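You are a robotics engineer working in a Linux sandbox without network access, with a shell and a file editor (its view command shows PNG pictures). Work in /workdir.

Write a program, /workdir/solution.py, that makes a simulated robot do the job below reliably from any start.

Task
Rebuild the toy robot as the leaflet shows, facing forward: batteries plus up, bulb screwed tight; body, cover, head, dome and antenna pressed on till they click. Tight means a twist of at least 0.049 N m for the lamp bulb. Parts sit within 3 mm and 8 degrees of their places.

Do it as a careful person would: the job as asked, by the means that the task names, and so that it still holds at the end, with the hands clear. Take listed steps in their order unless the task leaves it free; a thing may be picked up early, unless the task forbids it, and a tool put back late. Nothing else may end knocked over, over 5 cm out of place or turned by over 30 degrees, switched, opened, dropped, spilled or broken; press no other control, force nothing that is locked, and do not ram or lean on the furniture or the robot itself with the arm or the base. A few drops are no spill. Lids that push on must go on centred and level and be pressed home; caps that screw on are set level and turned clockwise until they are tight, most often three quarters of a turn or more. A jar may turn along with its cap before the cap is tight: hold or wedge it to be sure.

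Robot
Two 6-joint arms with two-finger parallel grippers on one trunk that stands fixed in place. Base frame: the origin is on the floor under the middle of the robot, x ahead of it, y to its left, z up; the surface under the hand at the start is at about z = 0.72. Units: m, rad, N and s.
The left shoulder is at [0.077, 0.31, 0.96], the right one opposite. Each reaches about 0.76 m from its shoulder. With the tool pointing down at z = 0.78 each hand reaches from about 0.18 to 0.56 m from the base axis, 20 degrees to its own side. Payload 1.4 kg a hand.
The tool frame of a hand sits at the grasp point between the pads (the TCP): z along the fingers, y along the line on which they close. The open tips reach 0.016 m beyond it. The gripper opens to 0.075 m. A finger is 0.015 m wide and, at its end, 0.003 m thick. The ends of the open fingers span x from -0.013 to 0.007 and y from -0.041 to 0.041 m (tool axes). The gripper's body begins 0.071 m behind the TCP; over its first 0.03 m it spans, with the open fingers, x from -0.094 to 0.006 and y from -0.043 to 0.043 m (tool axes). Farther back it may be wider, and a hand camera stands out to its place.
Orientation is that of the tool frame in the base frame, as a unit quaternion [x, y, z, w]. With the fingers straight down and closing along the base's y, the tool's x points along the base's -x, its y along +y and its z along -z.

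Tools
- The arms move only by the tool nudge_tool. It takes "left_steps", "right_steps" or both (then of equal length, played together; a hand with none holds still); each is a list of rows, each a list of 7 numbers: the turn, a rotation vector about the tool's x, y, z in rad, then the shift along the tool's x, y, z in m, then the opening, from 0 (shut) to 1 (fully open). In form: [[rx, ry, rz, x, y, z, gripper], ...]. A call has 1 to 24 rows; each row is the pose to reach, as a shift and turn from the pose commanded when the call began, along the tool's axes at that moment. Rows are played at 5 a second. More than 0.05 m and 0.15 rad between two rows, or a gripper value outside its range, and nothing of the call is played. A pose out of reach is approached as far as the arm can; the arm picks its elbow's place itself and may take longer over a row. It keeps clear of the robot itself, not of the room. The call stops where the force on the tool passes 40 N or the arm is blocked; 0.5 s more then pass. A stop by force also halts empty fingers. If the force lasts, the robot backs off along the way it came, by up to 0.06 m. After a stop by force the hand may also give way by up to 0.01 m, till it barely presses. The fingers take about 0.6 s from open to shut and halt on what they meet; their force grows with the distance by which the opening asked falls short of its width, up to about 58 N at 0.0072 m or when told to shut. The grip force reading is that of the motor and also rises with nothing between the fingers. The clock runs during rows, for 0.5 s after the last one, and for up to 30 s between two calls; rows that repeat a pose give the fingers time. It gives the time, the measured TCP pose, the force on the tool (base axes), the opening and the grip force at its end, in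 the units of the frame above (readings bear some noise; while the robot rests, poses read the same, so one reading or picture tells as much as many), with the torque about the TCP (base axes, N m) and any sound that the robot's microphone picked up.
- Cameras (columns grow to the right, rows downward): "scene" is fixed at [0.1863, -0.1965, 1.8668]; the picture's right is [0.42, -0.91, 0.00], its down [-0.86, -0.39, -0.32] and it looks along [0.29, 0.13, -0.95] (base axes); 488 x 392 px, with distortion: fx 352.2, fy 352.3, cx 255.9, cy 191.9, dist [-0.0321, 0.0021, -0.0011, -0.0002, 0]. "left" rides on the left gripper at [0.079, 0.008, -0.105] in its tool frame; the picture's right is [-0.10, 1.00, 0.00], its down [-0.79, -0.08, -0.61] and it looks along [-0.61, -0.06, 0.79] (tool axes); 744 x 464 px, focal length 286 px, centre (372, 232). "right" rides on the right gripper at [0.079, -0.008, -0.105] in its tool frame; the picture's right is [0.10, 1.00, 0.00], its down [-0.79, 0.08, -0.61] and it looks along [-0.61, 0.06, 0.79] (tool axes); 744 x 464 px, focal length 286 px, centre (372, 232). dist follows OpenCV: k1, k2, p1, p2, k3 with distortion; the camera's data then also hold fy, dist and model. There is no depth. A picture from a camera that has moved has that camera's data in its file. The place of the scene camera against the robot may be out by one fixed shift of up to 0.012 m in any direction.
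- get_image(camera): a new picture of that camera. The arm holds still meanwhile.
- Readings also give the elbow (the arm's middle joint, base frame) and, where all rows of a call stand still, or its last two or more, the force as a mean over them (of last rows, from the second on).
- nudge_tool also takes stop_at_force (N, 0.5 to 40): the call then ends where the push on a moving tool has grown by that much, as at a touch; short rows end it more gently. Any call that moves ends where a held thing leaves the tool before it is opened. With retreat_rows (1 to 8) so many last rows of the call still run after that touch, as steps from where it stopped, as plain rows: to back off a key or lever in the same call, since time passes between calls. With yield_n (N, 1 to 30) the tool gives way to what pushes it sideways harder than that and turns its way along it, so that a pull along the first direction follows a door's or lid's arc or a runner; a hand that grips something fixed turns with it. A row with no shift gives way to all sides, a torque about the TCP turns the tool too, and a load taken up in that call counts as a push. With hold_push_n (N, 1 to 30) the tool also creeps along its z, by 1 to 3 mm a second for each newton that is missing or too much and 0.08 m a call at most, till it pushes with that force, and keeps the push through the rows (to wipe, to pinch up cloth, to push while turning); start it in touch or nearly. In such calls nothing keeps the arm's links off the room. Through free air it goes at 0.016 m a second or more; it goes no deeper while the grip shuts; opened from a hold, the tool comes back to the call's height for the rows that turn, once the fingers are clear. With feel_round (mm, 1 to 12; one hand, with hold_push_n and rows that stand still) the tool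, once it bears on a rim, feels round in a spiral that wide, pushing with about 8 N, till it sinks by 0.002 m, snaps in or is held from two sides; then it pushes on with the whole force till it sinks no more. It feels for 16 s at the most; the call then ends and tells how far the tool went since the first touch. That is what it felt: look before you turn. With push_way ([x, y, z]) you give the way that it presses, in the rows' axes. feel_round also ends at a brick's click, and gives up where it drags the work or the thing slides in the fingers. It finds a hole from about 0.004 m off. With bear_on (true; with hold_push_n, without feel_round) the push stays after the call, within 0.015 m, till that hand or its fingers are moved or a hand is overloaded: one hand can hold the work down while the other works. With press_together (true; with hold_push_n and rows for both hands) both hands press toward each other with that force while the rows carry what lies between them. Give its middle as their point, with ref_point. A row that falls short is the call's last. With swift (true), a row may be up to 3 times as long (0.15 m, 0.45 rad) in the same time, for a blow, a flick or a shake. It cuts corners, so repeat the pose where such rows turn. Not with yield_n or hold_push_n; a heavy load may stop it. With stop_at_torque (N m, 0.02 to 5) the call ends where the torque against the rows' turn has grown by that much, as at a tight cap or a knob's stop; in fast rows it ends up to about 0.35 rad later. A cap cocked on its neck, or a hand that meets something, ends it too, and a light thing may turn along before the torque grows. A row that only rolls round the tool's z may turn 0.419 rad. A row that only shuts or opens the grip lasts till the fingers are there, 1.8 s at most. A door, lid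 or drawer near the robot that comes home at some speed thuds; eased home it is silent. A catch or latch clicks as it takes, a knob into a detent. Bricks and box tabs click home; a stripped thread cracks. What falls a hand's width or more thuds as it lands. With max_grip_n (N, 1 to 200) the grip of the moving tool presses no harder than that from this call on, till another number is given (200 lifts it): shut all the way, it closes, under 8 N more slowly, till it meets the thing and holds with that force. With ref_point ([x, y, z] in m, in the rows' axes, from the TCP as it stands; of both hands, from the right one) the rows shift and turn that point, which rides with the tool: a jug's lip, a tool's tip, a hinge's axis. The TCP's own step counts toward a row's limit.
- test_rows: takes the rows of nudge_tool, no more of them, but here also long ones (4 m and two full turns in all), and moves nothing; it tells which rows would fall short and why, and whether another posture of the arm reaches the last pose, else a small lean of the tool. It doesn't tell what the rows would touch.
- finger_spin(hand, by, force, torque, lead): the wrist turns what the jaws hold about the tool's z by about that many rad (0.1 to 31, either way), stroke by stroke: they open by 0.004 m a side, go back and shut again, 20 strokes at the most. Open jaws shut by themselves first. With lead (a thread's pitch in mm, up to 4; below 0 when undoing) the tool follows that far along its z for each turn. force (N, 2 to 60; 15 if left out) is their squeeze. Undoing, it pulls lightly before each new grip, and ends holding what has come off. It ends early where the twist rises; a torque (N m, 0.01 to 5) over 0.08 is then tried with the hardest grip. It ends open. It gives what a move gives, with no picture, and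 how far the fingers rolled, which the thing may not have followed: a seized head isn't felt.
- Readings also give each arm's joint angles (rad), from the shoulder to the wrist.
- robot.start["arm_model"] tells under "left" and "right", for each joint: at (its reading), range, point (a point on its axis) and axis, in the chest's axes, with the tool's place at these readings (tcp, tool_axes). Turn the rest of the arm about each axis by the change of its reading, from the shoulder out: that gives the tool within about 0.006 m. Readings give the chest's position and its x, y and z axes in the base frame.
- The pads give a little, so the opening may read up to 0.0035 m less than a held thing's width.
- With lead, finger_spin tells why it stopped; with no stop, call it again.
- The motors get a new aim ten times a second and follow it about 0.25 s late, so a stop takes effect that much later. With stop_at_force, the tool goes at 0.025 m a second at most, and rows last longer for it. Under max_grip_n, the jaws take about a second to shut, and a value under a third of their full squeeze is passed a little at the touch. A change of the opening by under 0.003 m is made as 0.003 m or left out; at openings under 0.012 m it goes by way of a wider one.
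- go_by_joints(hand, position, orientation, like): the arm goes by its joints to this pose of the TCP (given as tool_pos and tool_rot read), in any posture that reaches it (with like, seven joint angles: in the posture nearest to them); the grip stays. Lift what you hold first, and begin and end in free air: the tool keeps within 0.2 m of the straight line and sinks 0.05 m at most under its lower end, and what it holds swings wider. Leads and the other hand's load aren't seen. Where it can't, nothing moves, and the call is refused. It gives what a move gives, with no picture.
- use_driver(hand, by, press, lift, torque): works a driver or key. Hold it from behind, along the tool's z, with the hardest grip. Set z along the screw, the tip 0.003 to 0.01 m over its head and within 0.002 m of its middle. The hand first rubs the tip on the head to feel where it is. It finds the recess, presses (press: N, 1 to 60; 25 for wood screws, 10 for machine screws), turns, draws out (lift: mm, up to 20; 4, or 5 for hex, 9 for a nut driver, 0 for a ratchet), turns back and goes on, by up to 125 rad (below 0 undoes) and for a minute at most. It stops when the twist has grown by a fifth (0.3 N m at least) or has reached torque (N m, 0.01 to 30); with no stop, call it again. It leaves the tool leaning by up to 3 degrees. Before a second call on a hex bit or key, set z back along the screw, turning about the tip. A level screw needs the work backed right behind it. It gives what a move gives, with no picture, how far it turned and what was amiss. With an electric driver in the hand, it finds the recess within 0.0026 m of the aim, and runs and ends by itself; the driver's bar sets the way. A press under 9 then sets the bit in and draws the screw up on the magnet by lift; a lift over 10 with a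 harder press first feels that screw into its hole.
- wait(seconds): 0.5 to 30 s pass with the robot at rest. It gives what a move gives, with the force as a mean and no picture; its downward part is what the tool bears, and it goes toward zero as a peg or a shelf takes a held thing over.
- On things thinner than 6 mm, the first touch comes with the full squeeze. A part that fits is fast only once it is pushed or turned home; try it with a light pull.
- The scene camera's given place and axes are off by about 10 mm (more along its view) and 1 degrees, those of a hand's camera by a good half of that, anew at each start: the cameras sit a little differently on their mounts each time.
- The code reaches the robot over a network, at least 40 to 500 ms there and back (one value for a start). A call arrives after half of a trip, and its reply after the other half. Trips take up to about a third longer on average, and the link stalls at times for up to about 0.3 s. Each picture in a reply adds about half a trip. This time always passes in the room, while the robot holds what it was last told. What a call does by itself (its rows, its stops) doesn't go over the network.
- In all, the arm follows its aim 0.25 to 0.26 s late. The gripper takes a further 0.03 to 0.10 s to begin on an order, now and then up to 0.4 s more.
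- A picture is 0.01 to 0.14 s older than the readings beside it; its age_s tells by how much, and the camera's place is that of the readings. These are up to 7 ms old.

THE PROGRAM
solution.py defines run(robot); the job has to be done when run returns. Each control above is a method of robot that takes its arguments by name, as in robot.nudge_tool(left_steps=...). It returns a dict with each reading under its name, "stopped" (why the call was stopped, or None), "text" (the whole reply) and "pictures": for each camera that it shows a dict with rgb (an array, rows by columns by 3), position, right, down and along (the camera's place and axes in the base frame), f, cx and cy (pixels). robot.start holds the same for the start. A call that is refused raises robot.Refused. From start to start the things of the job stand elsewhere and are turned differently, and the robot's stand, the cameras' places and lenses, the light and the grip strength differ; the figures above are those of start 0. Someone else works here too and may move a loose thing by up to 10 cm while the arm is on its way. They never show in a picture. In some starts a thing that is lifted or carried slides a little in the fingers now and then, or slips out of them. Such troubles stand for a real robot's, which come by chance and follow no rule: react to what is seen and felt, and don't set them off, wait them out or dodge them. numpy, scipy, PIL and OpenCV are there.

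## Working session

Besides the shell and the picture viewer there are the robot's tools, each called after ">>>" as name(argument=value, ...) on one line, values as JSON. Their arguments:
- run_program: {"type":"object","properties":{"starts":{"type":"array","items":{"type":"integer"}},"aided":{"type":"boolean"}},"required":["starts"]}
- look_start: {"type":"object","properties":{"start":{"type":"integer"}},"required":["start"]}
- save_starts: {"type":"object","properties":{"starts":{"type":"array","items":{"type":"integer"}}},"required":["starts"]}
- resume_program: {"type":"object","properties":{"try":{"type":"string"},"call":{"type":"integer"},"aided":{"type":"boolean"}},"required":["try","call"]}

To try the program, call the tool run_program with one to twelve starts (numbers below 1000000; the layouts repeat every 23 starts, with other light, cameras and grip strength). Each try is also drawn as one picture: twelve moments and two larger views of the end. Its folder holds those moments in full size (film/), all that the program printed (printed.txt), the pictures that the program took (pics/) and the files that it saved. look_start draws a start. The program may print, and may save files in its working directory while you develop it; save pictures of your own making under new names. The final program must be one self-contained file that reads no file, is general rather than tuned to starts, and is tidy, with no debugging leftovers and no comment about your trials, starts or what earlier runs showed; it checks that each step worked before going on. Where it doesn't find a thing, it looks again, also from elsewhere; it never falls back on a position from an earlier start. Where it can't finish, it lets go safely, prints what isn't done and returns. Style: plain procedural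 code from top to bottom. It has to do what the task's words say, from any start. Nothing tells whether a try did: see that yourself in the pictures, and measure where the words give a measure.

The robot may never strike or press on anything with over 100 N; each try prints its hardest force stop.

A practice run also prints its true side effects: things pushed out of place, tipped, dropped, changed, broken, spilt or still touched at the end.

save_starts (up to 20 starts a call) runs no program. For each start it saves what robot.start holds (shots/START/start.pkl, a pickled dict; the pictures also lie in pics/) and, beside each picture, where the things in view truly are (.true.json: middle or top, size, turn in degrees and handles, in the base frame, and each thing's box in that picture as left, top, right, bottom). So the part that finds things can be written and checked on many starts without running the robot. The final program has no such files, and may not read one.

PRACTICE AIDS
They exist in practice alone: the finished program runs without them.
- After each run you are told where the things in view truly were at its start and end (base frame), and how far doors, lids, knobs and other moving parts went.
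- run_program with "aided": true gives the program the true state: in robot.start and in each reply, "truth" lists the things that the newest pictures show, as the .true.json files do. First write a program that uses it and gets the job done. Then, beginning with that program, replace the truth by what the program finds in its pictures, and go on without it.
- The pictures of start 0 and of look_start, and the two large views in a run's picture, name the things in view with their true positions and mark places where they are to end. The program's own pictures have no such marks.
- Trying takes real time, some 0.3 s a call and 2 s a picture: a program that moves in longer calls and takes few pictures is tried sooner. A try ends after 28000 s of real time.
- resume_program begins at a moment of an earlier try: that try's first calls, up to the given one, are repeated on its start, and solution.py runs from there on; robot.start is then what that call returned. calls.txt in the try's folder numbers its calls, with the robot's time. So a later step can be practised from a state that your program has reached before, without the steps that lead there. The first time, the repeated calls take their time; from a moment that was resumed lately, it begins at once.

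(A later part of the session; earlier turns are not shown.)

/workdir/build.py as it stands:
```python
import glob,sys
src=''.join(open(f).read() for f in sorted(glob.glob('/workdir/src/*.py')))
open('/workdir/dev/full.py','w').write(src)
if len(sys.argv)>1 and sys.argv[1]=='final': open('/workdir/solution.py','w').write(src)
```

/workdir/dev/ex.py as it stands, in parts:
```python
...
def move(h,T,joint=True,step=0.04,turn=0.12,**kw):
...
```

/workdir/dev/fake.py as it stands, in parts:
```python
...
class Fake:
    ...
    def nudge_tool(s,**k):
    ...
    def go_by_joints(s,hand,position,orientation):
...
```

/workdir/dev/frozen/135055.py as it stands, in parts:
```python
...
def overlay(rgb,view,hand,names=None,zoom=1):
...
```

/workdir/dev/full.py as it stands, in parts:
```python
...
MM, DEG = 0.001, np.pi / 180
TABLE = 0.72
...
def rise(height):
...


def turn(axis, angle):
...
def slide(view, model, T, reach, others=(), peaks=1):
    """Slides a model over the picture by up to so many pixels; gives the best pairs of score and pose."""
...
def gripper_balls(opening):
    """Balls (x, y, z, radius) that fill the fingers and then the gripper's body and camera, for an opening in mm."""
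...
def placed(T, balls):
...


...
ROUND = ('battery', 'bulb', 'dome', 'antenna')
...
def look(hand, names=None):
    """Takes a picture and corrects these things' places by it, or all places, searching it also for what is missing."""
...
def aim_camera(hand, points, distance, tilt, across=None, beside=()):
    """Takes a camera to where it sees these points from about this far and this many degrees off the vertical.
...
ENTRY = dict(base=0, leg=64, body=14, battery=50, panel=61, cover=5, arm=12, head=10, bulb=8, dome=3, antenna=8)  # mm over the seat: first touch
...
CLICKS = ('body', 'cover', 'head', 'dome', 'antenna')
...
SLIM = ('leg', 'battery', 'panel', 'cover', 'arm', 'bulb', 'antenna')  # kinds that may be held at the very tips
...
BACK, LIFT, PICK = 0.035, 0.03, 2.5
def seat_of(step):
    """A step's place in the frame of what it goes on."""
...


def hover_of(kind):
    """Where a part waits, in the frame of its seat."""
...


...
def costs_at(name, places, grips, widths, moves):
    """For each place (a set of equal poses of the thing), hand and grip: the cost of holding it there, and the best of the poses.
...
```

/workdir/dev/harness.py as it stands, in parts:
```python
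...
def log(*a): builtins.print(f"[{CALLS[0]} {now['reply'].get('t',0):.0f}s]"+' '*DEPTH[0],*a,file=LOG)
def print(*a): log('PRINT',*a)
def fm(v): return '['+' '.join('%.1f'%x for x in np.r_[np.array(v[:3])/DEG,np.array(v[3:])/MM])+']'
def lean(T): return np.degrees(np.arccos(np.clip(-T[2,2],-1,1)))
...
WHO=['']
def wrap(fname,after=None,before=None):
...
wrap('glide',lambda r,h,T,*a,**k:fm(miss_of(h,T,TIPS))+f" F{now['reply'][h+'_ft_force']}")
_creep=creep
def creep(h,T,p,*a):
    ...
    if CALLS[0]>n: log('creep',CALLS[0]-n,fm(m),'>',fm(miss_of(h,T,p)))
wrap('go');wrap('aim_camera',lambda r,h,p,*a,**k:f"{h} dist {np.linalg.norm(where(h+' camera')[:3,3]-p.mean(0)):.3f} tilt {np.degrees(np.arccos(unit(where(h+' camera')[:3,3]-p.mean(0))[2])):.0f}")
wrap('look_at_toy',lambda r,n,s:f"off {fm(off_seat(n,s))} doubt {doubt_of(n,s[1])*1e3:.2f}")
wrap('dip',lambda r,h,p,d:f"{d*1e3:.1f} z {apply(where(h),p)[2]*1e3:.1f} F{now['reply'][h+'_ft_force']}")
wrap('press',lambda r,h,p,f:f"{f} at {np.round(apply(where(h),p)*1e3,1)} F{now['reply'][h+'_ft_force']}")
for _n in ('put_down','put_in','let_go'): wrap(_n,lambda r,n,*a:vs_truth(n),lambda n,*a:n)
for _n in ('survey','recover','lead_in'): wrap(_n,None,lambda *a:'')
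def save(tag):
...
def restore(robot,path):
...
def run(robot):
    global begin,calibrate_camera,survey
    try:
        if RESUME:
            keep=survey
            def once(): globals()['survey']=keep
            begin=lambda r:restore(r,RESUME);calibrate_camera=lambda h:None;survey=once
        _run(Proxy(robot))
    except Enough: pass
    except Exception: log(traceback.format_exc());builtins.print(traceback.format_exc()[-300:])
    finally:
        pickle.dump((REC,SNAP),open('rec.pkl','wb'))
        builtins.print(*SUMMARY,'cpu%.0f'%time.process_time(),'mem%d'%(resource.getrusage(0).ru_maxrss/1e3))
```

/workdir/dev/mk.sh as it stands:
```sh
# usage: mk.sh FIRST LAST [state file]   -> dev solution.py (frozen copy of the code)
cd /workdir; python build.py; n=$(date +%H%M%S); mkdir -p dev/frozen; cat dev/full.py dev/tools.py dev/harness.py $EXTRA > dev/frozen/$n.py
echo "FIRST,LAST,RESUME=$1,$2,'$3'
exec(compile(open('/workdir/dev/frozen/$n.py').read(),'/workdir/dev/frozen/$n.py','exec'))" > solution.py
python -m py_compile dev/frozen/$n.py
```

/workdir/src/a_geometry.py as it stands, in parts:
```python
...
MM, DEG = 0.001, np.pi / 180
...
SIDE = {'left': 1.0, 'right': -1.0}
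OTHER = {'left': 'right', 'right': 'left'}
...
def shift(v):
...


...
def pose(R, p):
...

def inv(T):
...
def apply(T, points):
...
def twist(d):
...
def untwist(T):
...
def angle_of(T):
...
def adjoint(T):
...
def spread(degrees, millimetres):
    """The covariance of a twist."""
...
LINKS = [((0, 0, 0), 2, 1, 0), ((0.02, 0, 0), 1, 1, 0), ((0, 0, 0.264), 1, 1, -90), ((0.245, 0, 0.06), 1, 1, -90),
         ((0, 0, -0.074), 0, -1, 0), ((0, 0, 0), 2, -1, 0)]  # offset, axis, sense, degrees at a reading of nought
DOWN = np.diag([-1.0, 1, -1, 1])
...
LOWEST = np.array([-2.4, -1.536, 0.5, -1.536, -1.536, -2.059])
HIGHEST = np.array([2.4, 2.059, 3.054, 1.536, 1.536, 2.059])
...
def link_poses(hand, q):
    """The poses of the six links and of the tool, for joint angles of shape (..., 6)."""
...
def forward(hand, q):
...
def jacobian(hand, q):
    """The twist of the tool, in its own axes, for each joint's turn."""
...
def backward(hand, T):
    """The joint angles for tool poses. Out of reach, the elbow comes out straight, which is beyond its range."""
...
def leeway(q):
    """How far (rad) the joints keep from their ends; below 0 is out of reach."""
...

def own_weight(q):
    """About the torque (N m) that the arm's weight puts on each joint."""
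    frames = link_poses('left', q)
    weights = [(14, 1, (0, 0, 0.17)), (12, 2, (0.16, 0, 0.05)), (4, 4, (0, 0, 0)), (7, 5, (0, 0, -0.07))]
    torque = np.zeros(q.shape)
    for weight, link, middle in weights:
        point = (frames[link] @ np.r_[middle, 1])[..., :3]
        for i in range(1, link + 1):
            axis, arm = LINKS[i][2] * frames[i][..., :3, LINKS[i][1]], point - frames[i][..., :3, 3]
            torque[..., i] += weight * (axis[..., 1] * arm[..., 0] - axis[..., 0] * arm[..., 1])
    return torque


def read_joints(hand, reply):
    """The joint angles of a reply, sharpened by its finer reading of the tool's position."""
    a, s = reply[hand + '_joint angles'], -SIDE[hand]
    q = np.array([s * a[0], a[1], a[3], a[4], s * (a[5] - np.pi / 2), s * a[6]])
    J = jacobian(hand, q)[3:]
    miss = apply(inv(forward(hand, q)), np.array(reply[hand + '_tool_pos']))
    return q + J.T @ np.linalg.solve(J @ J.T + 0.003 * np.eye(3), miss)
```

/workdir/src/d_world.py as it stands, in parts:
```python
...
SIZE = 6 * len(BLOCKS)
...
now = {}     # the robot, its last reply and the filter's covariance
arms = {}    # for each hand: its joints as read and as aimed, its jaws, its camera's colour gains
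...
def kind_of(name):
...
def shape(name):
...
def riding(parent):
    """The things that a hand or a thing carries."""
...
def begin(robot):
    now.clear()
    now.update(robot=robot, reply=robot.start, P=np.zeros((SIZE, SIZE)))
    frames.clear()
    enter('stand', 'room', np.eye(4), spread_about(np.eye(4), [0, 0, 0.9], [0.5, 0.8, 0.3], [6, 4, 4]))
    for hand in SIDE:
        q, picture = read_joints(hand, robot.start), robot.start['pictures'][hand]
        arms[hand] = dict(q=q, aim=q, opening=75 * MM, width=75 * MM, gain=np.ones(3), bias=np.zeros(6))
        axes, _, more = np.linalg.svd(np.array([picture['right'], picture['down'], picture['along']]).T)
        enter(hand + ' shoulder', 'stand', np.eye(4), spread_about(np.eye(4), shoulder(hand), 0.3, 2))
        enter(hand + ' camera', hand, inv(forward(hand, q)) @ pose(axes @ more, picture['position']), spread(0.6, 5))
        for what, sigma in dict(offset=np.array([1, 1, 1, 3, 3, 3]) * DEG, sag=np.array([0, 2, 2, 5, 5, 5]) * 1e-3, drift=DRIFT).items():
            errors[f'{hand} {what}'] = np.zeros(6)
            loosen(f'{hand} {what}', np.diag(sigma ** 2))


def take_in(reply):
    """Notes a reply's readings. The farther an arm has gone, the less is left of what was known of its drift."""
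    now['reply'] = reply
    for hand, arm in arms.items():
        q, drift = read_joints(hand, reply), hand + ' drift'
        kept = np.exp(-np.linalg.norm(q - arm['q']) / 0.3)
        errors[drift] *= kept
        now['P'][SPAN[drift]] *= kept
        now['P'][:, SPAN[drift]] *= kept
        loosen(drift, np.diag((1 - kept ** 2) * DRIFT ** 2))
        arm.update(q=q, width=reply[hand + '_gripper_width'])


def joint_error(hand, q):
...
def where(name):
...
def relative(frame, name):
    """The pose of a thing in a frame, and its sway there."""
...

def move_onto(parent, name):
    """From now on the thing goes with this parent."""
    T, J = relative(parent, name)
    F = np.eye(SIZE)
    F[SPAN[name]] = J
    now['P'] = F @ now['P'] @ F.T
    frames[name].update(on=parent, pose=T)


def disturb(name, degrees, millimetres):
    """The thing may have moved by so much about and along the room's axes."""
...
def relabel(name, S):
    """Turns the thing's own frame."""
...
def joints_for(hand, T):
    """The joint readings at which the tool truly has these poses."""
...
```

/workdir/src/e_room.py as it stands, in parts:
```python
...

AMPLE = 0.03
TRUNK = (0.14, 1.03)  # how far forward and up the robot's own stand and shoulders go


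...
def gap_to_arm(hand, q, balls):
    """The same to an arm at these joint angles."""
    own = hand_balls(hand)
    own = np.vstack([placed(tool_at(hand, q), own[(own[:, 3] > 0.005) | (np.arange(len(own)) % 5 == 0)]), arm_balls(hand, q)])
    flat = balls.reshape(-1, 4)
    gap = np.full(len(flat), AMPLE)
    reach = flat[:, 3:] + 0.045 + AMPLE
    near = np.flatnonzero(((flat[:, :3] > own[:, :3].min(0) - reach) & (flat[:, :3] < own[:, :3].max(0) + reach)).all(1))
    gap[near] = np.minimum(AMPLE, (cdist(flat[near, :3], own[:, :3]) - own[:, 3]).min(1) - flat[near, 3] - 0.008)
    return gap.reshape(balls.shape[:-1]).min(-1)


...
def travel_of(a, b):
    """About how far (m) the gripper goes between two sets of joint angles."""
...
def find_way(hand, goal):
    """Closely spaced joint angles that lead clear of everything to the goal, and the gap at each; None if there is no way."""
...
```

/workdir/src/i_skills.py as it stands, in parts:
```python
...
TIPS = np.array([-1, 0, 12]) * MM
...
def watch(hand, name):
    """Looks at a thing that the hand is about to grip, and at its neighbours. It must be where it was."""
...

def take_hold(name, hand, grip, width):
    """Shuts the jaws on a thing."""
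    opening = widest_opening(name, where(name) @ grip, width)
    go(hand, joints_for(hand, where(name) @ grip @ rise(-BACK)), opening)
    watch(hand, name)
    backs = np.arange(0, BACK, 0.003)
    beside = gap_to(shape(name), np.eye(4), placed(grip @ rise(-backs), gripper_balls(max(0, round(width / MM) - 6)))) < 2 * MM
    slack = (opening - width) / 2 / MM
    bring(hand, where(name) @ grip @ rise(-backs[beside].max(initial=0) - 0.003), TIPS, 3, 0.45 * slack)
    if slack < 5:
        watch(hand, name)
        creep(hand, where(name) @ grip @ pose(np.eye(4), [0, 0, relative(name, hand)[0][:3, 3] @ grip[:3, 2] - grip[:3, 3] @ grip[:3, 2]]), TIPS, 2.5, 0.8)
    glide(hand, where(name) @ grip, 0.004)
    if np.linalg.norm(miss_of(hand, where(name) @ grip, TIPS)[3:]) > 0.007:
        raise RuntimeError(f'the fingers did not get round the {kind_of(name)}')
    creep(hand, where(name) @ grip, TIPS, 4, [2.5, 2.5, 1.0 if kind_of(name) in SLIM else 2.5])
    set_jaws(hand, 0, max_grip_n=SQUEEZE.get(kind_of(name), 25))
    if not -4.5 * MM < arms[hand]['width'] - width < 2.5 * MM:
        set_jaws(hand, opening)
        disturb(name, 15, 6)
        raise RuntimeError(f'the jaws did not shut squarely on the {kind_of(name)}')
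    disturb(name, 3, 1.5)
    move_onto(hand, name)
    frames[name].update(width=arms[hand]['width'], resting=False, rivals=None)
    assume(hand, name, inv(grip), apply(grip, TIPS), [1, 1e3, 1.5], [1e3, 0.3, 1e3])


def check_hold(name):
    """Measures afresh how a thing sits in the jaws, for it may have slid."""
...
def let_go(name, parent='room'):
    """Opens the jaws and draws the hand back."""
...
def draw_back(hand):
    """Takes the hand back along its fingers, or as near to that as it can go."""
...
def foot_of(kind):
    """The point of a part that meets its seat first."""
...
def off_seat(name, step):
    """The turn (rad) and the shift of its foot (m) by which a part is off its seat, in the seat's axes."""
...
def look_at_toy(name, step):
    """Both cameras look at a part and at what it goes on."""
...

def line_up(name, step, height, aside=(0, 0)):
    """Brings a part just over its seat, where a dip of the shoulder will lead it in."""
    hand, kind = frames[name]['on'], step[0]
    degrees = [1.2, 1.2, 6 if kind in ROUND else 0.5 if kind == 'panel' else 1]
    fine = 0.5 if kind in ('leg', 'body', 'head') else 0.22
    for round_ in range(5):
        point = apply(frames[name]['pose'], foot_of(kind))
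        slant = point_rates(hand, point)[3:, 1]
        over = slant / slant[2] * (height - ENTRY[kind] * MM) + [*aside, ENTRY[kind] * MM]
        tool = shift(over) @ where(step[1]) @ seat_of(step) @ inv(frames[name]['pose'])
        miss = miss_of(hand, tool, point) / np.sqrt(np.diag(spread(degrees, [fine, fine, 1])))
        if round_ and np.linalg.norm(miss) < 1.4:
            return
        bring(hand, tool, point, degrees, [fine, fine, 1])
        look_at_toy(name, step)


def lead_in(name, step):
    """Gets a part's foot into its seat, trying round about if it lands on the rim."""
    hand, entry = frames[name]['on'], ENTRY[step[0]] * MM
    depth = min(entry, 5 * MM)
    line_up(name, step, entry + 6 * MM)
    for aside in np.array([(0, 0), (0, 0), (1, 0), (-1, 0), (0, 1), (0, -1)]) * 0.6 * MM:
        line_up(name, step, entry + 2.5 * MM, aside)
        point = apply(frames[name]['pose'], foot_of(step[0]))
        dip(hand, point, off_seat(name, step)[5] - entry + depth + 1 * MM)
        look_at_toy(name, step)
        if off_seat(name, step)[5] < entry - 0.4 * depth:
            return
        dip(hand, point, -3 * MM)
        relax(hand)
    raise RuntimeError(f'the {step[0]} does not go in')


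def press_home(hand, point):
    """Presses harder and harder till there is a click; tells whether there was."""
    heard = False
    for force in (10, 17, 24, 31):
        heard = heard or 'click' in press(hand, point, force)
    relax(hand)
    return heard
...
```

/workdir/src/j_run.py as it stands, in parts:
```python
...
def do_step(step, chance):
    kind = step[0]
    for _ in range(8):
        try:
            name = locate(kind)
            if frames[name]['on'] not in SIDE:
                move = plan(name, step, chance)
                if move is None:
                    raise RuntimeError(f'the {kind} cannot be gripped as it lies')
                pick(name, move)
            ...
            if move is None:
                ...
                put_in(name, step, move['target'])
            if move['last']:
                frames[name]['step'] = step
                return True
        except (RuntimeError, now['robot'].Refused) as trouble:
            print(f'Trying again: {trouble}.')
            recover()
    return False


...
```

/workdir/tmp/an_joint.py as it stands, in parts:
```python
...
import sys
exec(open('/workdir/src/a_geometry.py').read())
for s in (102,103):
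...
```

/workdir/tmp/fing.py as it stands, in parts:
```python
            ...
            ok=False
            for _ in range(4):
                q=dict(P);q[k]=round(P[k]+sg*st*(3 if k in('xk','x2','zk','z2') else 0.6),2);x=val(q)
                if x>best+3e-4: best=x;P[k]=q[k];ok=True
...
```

View /workdir/tmp/m.png

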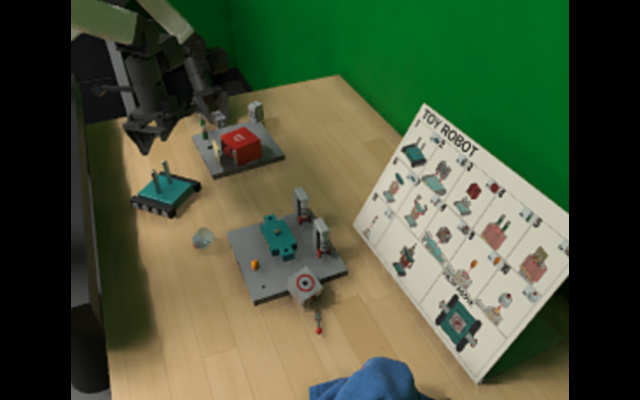

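```bash
cd /workdir
python - <<'E'
import re
p='/workdir/src/a_geometry.py';s=open(p).read()
old=s[s.index('def own_weight'):s.index('def read_joints')]
new='''def own_weight(q, weights=((14, 1, (0, 0, 0.17)), (12, 2, (0.16, 0, 0.05)), (4, 4, (0, 0, 0)), (7, 5, (0, 0, -0.07)))):
    """About the torque (N m) on each joint from the arm's weight, or from given weights (N, link, place on it)."""
    frames, torque = link_poses('left', q), np.zeros(q.shape)
    for weight, link, middle in weights:
        point = (frames[link] @ np.r_[middle, 1])[..., :3]
        for i in range(1, min(link, 5) + 1):
            axis, arm = LINKS[i][2] * frames[i][..., :3, LINKS[i][1]], point - frames[i][..., :3, 3]
            torque[..., i] += weight * (axis[..., 1] * arm[..., 0] - axis[..., 0] * arm[..., 1])
    return torque


'''
open(p,'w').write(s.replace(old,new))
p='/workdir/src/d_world.py';s=open(p).read()
s=s.replace("gain=np.ones(3), bias=np.zeros(6))","gain=np.ones(3), bias=np.zeros(6), drag=np.zeros((2, 6)))")
open(p,'w').write(s)
p='/workdir/src/e_room.py';s=open(p).read()
s=s.replace("reach = flat[:, 3:] + 0.045 + AMPLE","reach = flat[:, 3:] + 0.045 + APART + AMPLE").replace("- flat[near, 3] - 0.008)","- flat[near, 3] - APART)").replace("AMPLE = 0.03\n","AMPLE = 0.03\nAPART = 0.028  # the robot keeps its arms this far apart by itself\n")
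open(p,'w').write(s)
E
cat > src/f_motion.py <<'E'


# ---------------------------------------------------------------- Moving soft arms

STIFFNESS = np.array([80, 80, 80, 10, 10, 10.0])                # N m / rad
FRICTION = np.array([5.5, 7, 4.5, 9, 9.5, 9]) * 1e-3            # how far an unloaded joint trails its aim as it slides
JUMP = np.array([1.2, 3, 3, 1.8, 1.8, 2]) * 1e-3                # how far off a short slide may end
CREEPING = np.array([0.055, 0.01, 0.025, 0.05, 0.035, 0.05])    # the share of a smaller lead that a joint makes up in a second
WEIGHTS = dict(base=6, body=1.4, cover=0.6, head=0.6, leg=0.45, battery=0.23, arm=0.25)  # N
SLIDES = np.array(list(itertools.product((False, True), repeat=6)))
ROW_TIME = 0.2


def leads(hand, q):
    """How far the aim must lead each joint to bear the weights, and how much farther to make it slide."""
    load = [(WEIGHTS.get(kind_of(name), 0.1), 6, apply(frames[name]['pose'], shape(name)['middle'])) for name in riding(hand)]
    own, load = own_weight(q), own_weight(q, load)
    return arms[hand]['bias'] - (0.04 * own + load) / STIFFNESS, FRICTION + np.abs(own + load) * [0, 0.14, 0.14, 0.07, 0.07, 0] / STIFFNESS


def at_rest(hand):
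    """The aim that leaves the joints unstrained where they stand."""
    return arms[hand]['q'] + leads(hand, arms[hand]['q'])[0]


def play(hand, aims, opening=None, **options):
    """Plays joint aims as rows. After a stop the arm is eased where it stands."""
    arm = arms[hand]
    arm['opening'] = arm['opening'] if opening is None else min(opening, 75 * MM)
    aims, rows = np.clip(aims, LOWEST - [0, 0, 0.1, 0, 0, 0], HIGHEST), []
    for a, b in zip([arm['aim'], *aims], aims):
        step = inv(forward(hand, a)) @ forward(hand, b)
        rows += list(np.linspace(a, b, int(max(np.linalg.norm(step[:3, 3]) / 0.044, angle_of(step) / 0.135)) + 2)[1:])
    for first in range(0, len(rows), 24):
        steps = inv(forward(hand, arm['aim'])) @ forward(hand, np.array(rows[first:first + 24]))
        steps = [untwist(step).tolist() + [float(np.clip(arm['opening'] / (75 * MM), 0, 1))] for step in steps]
        reply = now['robot'].nudge_tool(**{hand + '_steps': steps}, **options)
        take_in(reply)
        arm['aim'] = rows[first + len(steps) - 1]
        if reply['stopped'] or 'out of reach' in reply['text']:
            ease(hand)
            raise RuntimeError(f'the {hand} arm was stopped ({reply["stopped"] or "out of reach"})')


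def ease(hand):
    """Sets the arm's aim to where it stands."""
    arms[hand]['aim'] = np.clip(at_rest(hand), LOWEST - [0, 0, 0.1, 0, 0, 0], HIGHEST)
    T = forward(hand, arms[hand]['aim'])
    try:
        take_in(now['robot'].go_by_joints(hand=hand, position=T[:3, 3].tolist(), orientation=Rotation.from_matrix(T[:3, :3]).as_quat().tolist(),
                                          like=list(now['reply'][hand + '_joint angles'])))
    except now['robot'].Refused:
        print(f'The {hand} arm could not be eased.')


def follow(hand, way, opening=None, **options):
    """Leads the joints along a way by as much as they trail, and leaves them unstrained at its end."""
    arm, (bearing, friction) = arms[hand], leads(hand, way)
    steps, sense = np.diff([arm['q'], *way], axis=0), [np.zeros(6)]
    for step in steps:
        sense.append(np.clip(sense[-1] + step / 0.003, -1, 1))
    aims = way + bearing + friction * sense[1:]
    play(hand, [*aims, aims[-1], aims[-1], way[-1] + bearing[-1]], opening, **options)
    return np.abs(steps[-5:].sum(0)) > 0.02


def glide(hand, T, pace=0.008, opening=None, **options):
    """Moves the tool in a straight line, by so much a row."""
    start = where(hand)
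    change = untwist(inv(start) @ T)
    count = int(max(np.linalg.norm(change[3:]), 0.1 * np.linalg.norm(change[:3])) / pace) + 2
    way = joints_for(hand, np.array([start @ twist(change * (k + 1) / count) for k in range(count)]))
    if leeway(way).min() < -0.02:
        raise RuntimeError(f'a pose is out of the {hand} arm\'s reach')
    follow(hand, way, opening, **options)


def go(hand, goal, opening=None):
    """Takes the arm to these joint angles by a clear way, slowly where that is narrow. The other arm makes room if it must."""
    arm = arms[hand]
    if opening is not None and abs(opening - arm['opening']) > 2 * MM:
        set_jaws(hand, opening)
    found = find_way(hand, goal)
    if found is None and travel_of(arms[OTHER[hand]]['q'], home(OTHER[hand])) > 0.03 and travel_of(goal, home(hand)) > 0:
        go(OTHER[hand], home(OTHER[hand]))
        found = find_way(hand, goal)
    if found is None:
        raise RuntimeError(f'the {hand} arm has no clear way')
    way = np.vstack([arm['q'], found[0]])
    pace = np.minimum(np.clip(1.4 * found[1], 0.01, 0.04), 0.007 + 0.7 * travel_of(way[1:], goal))
    rows = np.r_[0, np.cumsum(travel_of(way[1:], way[:-1]) / pace)]
    times = np.linspace(0, rows[-1], int(rows[-1]) + 2)[1:]
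    slid = follow(hand, np.array([np.interp(times, rows, joint) for joint in way.T]).T)
    if np.abs(arm['q'] - goal).max() > 0.06:
        ease(hand)
        raise RuntimeError(f'the {hand} arm fell short')
    arm.update(bias=arm['bias'] + 0.08 * slid * np.clip(goal - arm['q'], -0.008, 0.008), drag=np.zeros((2, 6)))


def home(hand):
    return backward(hand, shift([0.29, 0.4 * SIDE[hand], 0.97]) @ DOWN)


def set_jaws(hand, opening, **options):
    play(hand, [arms[hand]['aim']], opening, **options)


def relax(hand):
    """Takes the strain off the joints where they stand."""
    play(hand, np.linspace(arms[hand]['aim'], at_rest(hand), 4)[1:])


def point_rates(hand, point):
    """How each joint turns the tool and shifts one of its points, in the room's axes."""
    q = arms[hand]['q']
    return adjoint(inv(pose(where(hand)[:3, :3].T, point))) @ jacobian(hand, q + joint_error(hand, q))


def miss_of(hand, T, point):
    """The turn and the shift of one of the tool's points that are still to be made, in the room's axes."""
    tool = where(hand)
    return np.r_[untwist(T @ inv(tool))[:3], apply(T, point) - apply(tool, point)]


def inch(hand, miss, rates):
    """Makes up a small miss by sliding as few joints as will do; the others creep, with leads too small to make them jump."""
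    arm, (bearing, friction) = arms[hand], leads(hand, arms[hand]['q'])
    counts = np.where(SLIDES.any(1), 7, 18)
    reach = np.where(SLIDES, 0.03, 0.6 * friction * CREEPING * ROW_TIME * counts[:, None])
    scaled = rates * reach[:, None]
    pulls = np.linalg.inv(np.eye(6) + scaled @ np.swapaxes(scaled, 1, 2)) @ miss
    best = np.argmin(pulls @ miss + SLIDES @ np.sum((rates * JUMP) ** 2, 0))
    step, slides, count, start = reach[best] * (pulls[best] @ scaled[best]), SLIDES[best], counts[best], arm['q']
    way, share = ((step > 0).astype(int), np.arange(6)), CREEPING * ROW_TIME * count
    trail = friction + arm['drag'][way]
    lead = np.where(slides, trail, np.minimum(1.5 * np.abs(step) / share, 0.6 * trail)) * np.sign(step)
    step = np.where(slides, step, lead * share)
    aims = start + bearing + lead + np.outer(np.minimum(np.arange(count) / (count - 4), 1), step)
    play(hand, [*aims, start + bearing + step])
    slid = slides | ((arm['q'] - start - step) * np.sign(step) > 0.002)
    arm['drag'][way] = np.where(slid, np.clip((aims[-1] - bearing - arm['q']) * np.sign(step) - friction, -0.005, 0.008), arm['drag'][way])


def bring(hand, T, point, degrees, millimetres, tries=5):
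    """Brings the tool and one of its points this near to a pose."""
    weight = 1 / np.sqrt(np.diag(spread(degrees, millimetres)))
    if np.linalg.norm(miss_of(hand, T, point)[3:]) > 0.007:
        glide(hand, T, 0.005)
    for _ in range(tries):
        if np.linalg.norm(weight * miss_of(hand, T, point)) > 1:
            inch(hand, weight * miss_of(hand, T, point), weight[:, None] * point_rates(hand, point))


def dip(hand, point, depth):
    """Lowers or raises a point of the tool by the shoulder alone. The other joints stick, so it keeps its line."""
    only, step = np.eye(6)[1], -depth / point_rates(hand, point)[5, 1]
    lead = at_rest(hand) + only * np.sign(step) * (leads(hand, arms[hand]['q'])[1] + arms[hand]['drag'][int(step > 0)])
    play(hand, [lead + only * step * share for share in (0, 0.25, 0.5, 0.75, 1, 1, 1)] + [at_rest(hand) + only * step])


def press(hand, point, force):
    """Bears straight down with a point of the tool, each joint leading by as much as it will give."""
    lead = -force * point_rates(hand, point)[5] / STIFFNESS
    aim = at_rest(hand) + lead + FRICTION * np.tanh(lead / 0.03)
    play(hand, [*np.linspace(arms[hand]['aim'], aim, 5)[1:], aim, aim])
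E
grep -n "creep\|text" src/*.py | grep -v f_motion
```

```text
src/i_skills.py:70:        creep(hand, where(name) @ grip @ pose(np.eye(4), [0, 0, relative(name, hand)[0][:3, 3] @ grip[:3, 2] - grip[:3, 3] @ grip[:3, 2]]), TIPS, 2.5, 0.8)
src/i_skills.py:74:    creep(hand, where(name) @ grip, TIPS, 4, [2.5, 2.5, 1.0 if kind_of(name) in SLIM else 2.5])
src/i_skills.py:204:    text = glide(hand, where(step[1]) @ seat_of(step) @ rise(height - 1 * MM) @ inv(frames[name]['pose']), 0.003)
src/i_skills.py:205:    if kind in CLICKS and 'click' not in text:
```

```bash
cd /workdir; python - <<'E'
p='/workdir/src/d_world.py';s=open(p).read()
s=s.replace("P=np.zeros((SIZE, SIZE)))","P=np.zeros((SIZE, SIZE)), clicks=0)")
s=s.replace("    now['reply'] = reply\n","    now.update(reply=reply, clicks=now['clicks'] + ('click' in reply['text']))\n")
open(p,'w').write(s)
p='/workdir/src/i_skills.py';s=open(p).read()
s=s.replace('''    bring(hand, where(name) @ grip @ rise(-backs[beside].max(initial=0) - 0.003), TIPS, 3, 0.45 * slack)
    if slack < 5:
        watch(hand, name)
        creep(hand, where(name) @ grip @ pose(np.eye(4), [0, 0, relative(name, hand)[0][:3, 3] @ grip[:3, 2] - grip[:3, 3] @ grip[:3, 2]]), TIPS, 2.5, 0.8)
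''','''    before = grip @ rise(-backs[beside].max(initial=0) - 0.004)
    bring(hand, where(name) @ before, TIPS, 3, 0.45 * slack, 2)
    if slack < 5:
        watch(hand, name)
        bring(hand, where(name) @ before, TIPS, 2.5, 1.2, 3)
''')
s=s.replace('''    creep(hand, where(name) @ grip, TIPS, 4, [2.5, 2.5, 1.0 if kind_of(name) in SLIM else 2.5])
''','''    bring(hand, where(name) @ grip, TIPS, 4, [2, 2, 1.2 if kind_of(name) in SLIM else 2.5], 2)
''')
s=s.replace('''def take_hold(name, hand, grip, width):
    """Shuts the jaws on a thing."""
''','''def surround(name, hand, grip, width):
    """Gets the open jaws round a thing."""
''')
s=s.replace('''    set_jaws(hand, 0, max_grip_n''','''

def take_hold(name, hand, grip, width):
    """Shuts the jaws on a thing."""
    surround(name, hand, grip, width)
    opening = arms[hand]['opening']
    set_jaws(hand, 0, max_grip_n''')
s=s.replace('''    relax(hand)
    move_onto(parent, name)
''','''    move_onto(parent, name)
    relax(hand)
''')
s=s[:s.index('def line_up')]+'''def line_up(name, step, height, aside=(0, 0)):
    """Brings a part just over its seat, where a dip of the shoulder will lead it in."""
    hand, kind = frames[name]['on'], step[0]
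    point = apply(frames[name]['pose'], foot_of(kind))
    slant = point_rates(hand, point)[3:, 1]
    over = slant / slant[2] * height + [*aside, ENTRY[kind] * MM]
    fine = 0.7 if kind in ('leg', 'body', 'head') or height > 3 * MM else 0.25
    bring(hand, shift(over) @ where(step[1]) @ seat_of(step) @ inv(frames[name]['pose']), point,
          [1.3, 1.3, 6 if kind in ROUND else 0.6 if kind in ('panel', 'cover') else 1.2], [fine, fine, 1.2])


def lead_in(name, step):
    """Gets a part's foot into its seat, trying round about if it lands on the rim."""
    hand, entry = frames[name]['on'], ENTRY[step[0]] * MM
    depth = min(entry, 5 * MM)
    line_up(name, step, 4 * MM)
    look_at_toy(name, step)
    for aside in np.array([(0, 0), (0, 0), (1, 0), (-1, 0), (0, 1), (0, -1), (1, 1), (-1, -1), (1, -1), (-1, 1)]) * 0.5 * MM:
        line_up(name, step, 2.2 * MM, aside)
        point = apply(frames[name]['pose'], foot_of(step[0]))
        dip(hand, point, off_seat(name, step)[5] - entry + depth + 1 * MM)
        look_at_toy(name, step)
        if off_seat(name, step)[5] < entry - 0.4 * depth:
            return
        dip(hand, point, -2.2 * MM)
    raise RuntimeError(f'the {step[0]} does not go in')


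def press_home(hand, point):
    """Presses harder and harder till there is a click."""
    clicks = now['clicks']
    for force in (6, 10, 14, 18, 22, 26, 30):
        if now['clicks'] == clicks:
            press(hand, point, force)
    relax(hand)


def put_in(name, step, target):
    hand, kind, seat = frames[name]['on'], step[0], where(step[1]) @ seat_of(step)
    height = apply(inv(seat) @ target, shape(name)['middle'])[2] - shape(name)['middle'][2]
    relabel(name, inv(target) @ seat @ rise(height))
    tools = np.array([seat @ hover_of(kind), seat @ rise(height)]) @ inv(frames[name]['pose'])
    go(hand, joints_for(hand, tools[0]))
    check_hold(name)
    mouth = apply(seat, foot_of(kind)) + [0, 0, ENTRY[kind] * MM]
    ring = mouth + [(x, y, z) for x, y in ((0.012, 0), (-0.012, 0), (0, 0.012), (0, -0.012)) for z in (0.002, 0.014)]
    beside = joints_for(hand, np.array([*tools, tools[1] @ rise(-BACK)]))
    aim_camera(OTHER[hand], ring, 0.14, 60, (mouth - where(hand + ' camera')[:3, 3]) * [1, 1, 0], beside)
    look_at_toy(name, step)
    now['clicks'] = 0
    lead_in(name, step)
    glide(hand, where(step[1]) @ seat_of(step) @ rise(height - 1 * MM) @ inv(frames[name]['pose']), 0.003)
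    if kind in CLICKS and not now['clicks'] and where(hand)[2, 2] < -np.cos(32 * DEG):
        press_home(hand, apply(frames[name]['pose'], foot_of(kind)))
    look_at_toy(name, step)
    let_go(name, step[1])
    frames[name]['step'] = step
    if height > 1 * MM:
        frames[name]['pose'] = seat_of(step)
        disturb(name, 1, [0.5, 0.5, 3])
    look_at_toy(name, step)


def easiest(name, grips, width, moves, extra=0):
    """The hand and the grip, of those given, that suit a thing best where it stands."""
    cost = costs_at(name, where(name)[None, None], grips, np.full(len(grips), width), moves)[0][0] + extra
    if cost.min() == np.inf:
        raise RuntimeError(f'no hand can get at the {kind_of(name)}')
    h, g = np.unravel_index(cost.argmin(), cost.shape)
    return list(SIDE)[h], grips[g]


def press_on_top(name, step):
    """Presses a part home with the tips of the shut fingers."""
    tips, leans = np.array([-0.6, 0, 15]) * MM, np.array([0, 7, -7, 14, -14, 22, -22]) * DEG
    grips = rise(shape(name)['corners'][:, 2].max() if step[0] not in ('body', 'head') else dict(body=0.07, head=0.04)[step[0]]) \\
        @ turn(2, np.arange(0, 360, 15) * DEG)[:, None] @ turn(1, np.pi + leans) @ shift(-tips)
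    hand, grip = easiest(name, grips.reshape(-1, 4, 4), -7 * MM, [rise(0.015)], np.tile(5 * np.abs(leans), 24))
    go(hand, joints_for(hand, rise(0.015) @ where(name) @ grip), 0)
    watch(hand, name)
    bring(hand, rise(0.004) @ where(name) @ grip, tips, 3, [0.8, 0.8, 1.5])
    dip(hand, tips, 7 * MM)
    press_home(hand, tips)
    glide(hand, rise(0.025) @ where(hand), 0.005)
    disturb(name, 1, [0.5, 0.5, 2])
    look_at_toy(name, step)


def screw_tight(name, step):
    """Turns the bulb clockwise till the twist rises."""
    rolls = [where(name) @ turn(2, angle) @ inv(where(name)) for angle in (-0.7, 0.7)]
    hand, grip = easiest(name, rise(0.0295) @ turn(2, np.arange(0, 360, 15) * DEG) @ DOWN, 14.6 * MM, rolls)
    surround(name, hand, grip, 14.6 * MM)
    for _ in range(3):
        take_in(now['robot'].finger_spin(hand=hand, by=12, force=12, torque=0.07, lead=1.0))
        arms[hand]['opening'] = arms[hand]['width']
        ease(hand)
        disturb(name, 1, [0.5, 0.5, 2])
        look_at_toy(name, step)
        if 'twist' in now['reply']['text']:
            break
    draw_back(hand)
'''
open(p,'w').write(s)
p='/workdir/src/j_run.py';s=open(p).read()
s=s.replace('''            if move['last']:
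                frames[name]['step'] = step
''','''            if move['last']:
                frames[name]['step'] = step
                if kind in CLICKS and not now['clicks']:
                    press_on_top(name, step)
                if kind == 'bulb':
                    screw_tight(name, step)
''')
open(p,'w').write(s)
p='/workdir/dev/harness.py';s=open(p).read()
old=s[s.index('_creep=creep'):s.index("wrap('go');")]
s=s.replace(old,'''_bring=bring
def bring(h,T,p,*a):
    m=miss_of(h,T,p);n=CALLS[0];WHO.append('bring');DEPTH[0]+=1
    try: _bring(h,T,p,*a)
    finally: WHO.pop();DEPTH[0]-=1
    if CALLS[0]>n: log('bring',CALLS[0]-n,fm(m),'>',fm(miss_of(h,T,p)))
wrap('inch')
''')
s=s.replace("for _n in ('survey','recover','lead_in')","for _n in ('survey','recover','lead_in','press_on_top','screw_tight')")
s=s.replace("at {np.round(apply(where(h),p)*1e3,1)} F","at {np.round(apply(where(h),p)*1e3,1)} lean {lean(where(h)):.1f} F")
s=s.replace("restore(r,RESUME)","restore(r,RESUME.replace('*',os.getcwd().split('start')[-1]))")
open(p,'w').write(s)
E
cat > dev/t_touch.py <<'E'
_do=do_step
def do_step(step,*a):
    if int(os.getcwd().split('start')[-1])<100: return _do(step,*a)
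    h='left';k=int(os.getcwd().split('start')[-1])%2
    for opening in ([44,75],[10,44])[k]:
      for ax,deg in ([(1,0),(1,30),(1,45),(1,60),(1,-45),(0,45)],[(1,38),(1,53),(1,-60),(1,-75),(0,60),(0,80)])[k]:
        c=[shift([0.36,0.4,0])@turn(2,y*DEG)@DOWN@turn(ax,deg*DEG) for y in range(0,360,15)]
        B=gripper_balls(opening);c=np.array([rise(TABLE-(placed(T,B)[:,2]-B[:,3]).min())@T for T in c])
        T=c[np.argmax(np.minimum(leeway(joints_for(h,c)),leeway(joints_for(h,rise(0.04)@c))))]
        try:
            go(h,joints_for(h,rise(0.04)@T),opening*MM);look(h)
            glide(h,rise(-0.008)@T,0.003)
            P=placed(where(h),B);g=P[:,2]-P[:,3]-TABLE
            log('TOUCH',opening,ax,deg,'gap %.1f'%(g.min()*1e3),B[g.argmin()]*1e3,'down in tool',-where(h)[2,:3],'tcp %.1f'%((where(h)[2,3]-TABLE)*1e3))
            glide(h,rise(0.04)@T,0.006)
        except RuntimeError as e: log('TOUCH',opening,ax,deg,e)
    raise Enough
E
cat > tmp/easy.py <<'E'
E
sed -n 1,60p dev/t_plan.py; EXTRA=dev/t_touch.py bash dev/mk.sh 0 13
```

```text
exec(compile(open('/workdir/dev/full.py').read(),'/workdir/dev/full.py','exec'));exec(open('/workdir/dev/tools.py').read());exec(open('/workdir/dev/layout.py').read())
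def lean(T): return np.degrees(np.arccos(-T[2,2]))
if os.environ.get('YAW'): WORK=shift(WORK[:3,3])@turn(2,float(os.environ['YAW'])*DEG)
only=os.environ.get('ONLY')
for s in map(int,sys.argv[1:]):
    load(s);ch=np.random.default_rng(0);t0=time.process_time();out=[];done=set()
    for step in STEPS:
        names=[n for n in known() if kind_of(n)==step[0] and n not in done]
        if not names:
            n=[p for p in PARTS if kind_of(p)==step[0] and p not in frames][0];enter(n,'room',np.eye(4),spread(1,1));names=[n];out.append('-')
        elif not only or step[0] in only:
            P=[(plan(n,step,ch),n) for n in names];P=[p for p in P if p[0]];o=''
            if not P: n=names[0];o='NONE'
            else:
                p,n=min(P,key=lambda p:p[0]['cost']);o=f"{p['cost']:.1f}"
                for k in range(5):
                    o+=f" {p['hand'][0]}{p['width']*1e3:.0f}:{lean(where(n)@p['turn']@p['grip']):.0f}>{lean(p['target']@p['grip']):.0f}"
                    if p['last']: break
                    frames[n]['pose']=p['target'];p=plan(n,step,ch)
                    if not p: o+=' LOST';break
            out.append(f'{step[0][:4]} {o}')
        else: n=names[0]
        done.add(n);frames[n]['pose']=where(step[1])@seat_of(step)
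    print(s,'cpu%.0f'%(time.process_time()-t0),' | '.join(out),flush=True)
```

```bash
cd /workdir; sed -i 's/for _ in range(8):\n        try/X/' src/j_run.py; python - <<'E'
p='/workdir/src/j_run.py';s=open(p).read()
s=s.replace("    for _ in range(8):\n        try:","    for _ in range(4):\n        try:")
open(p,'w').write(s)
E
EXTRA=dev/t_touch.py bash dev/mk.sh 0 13
```

```text
(no output)
```

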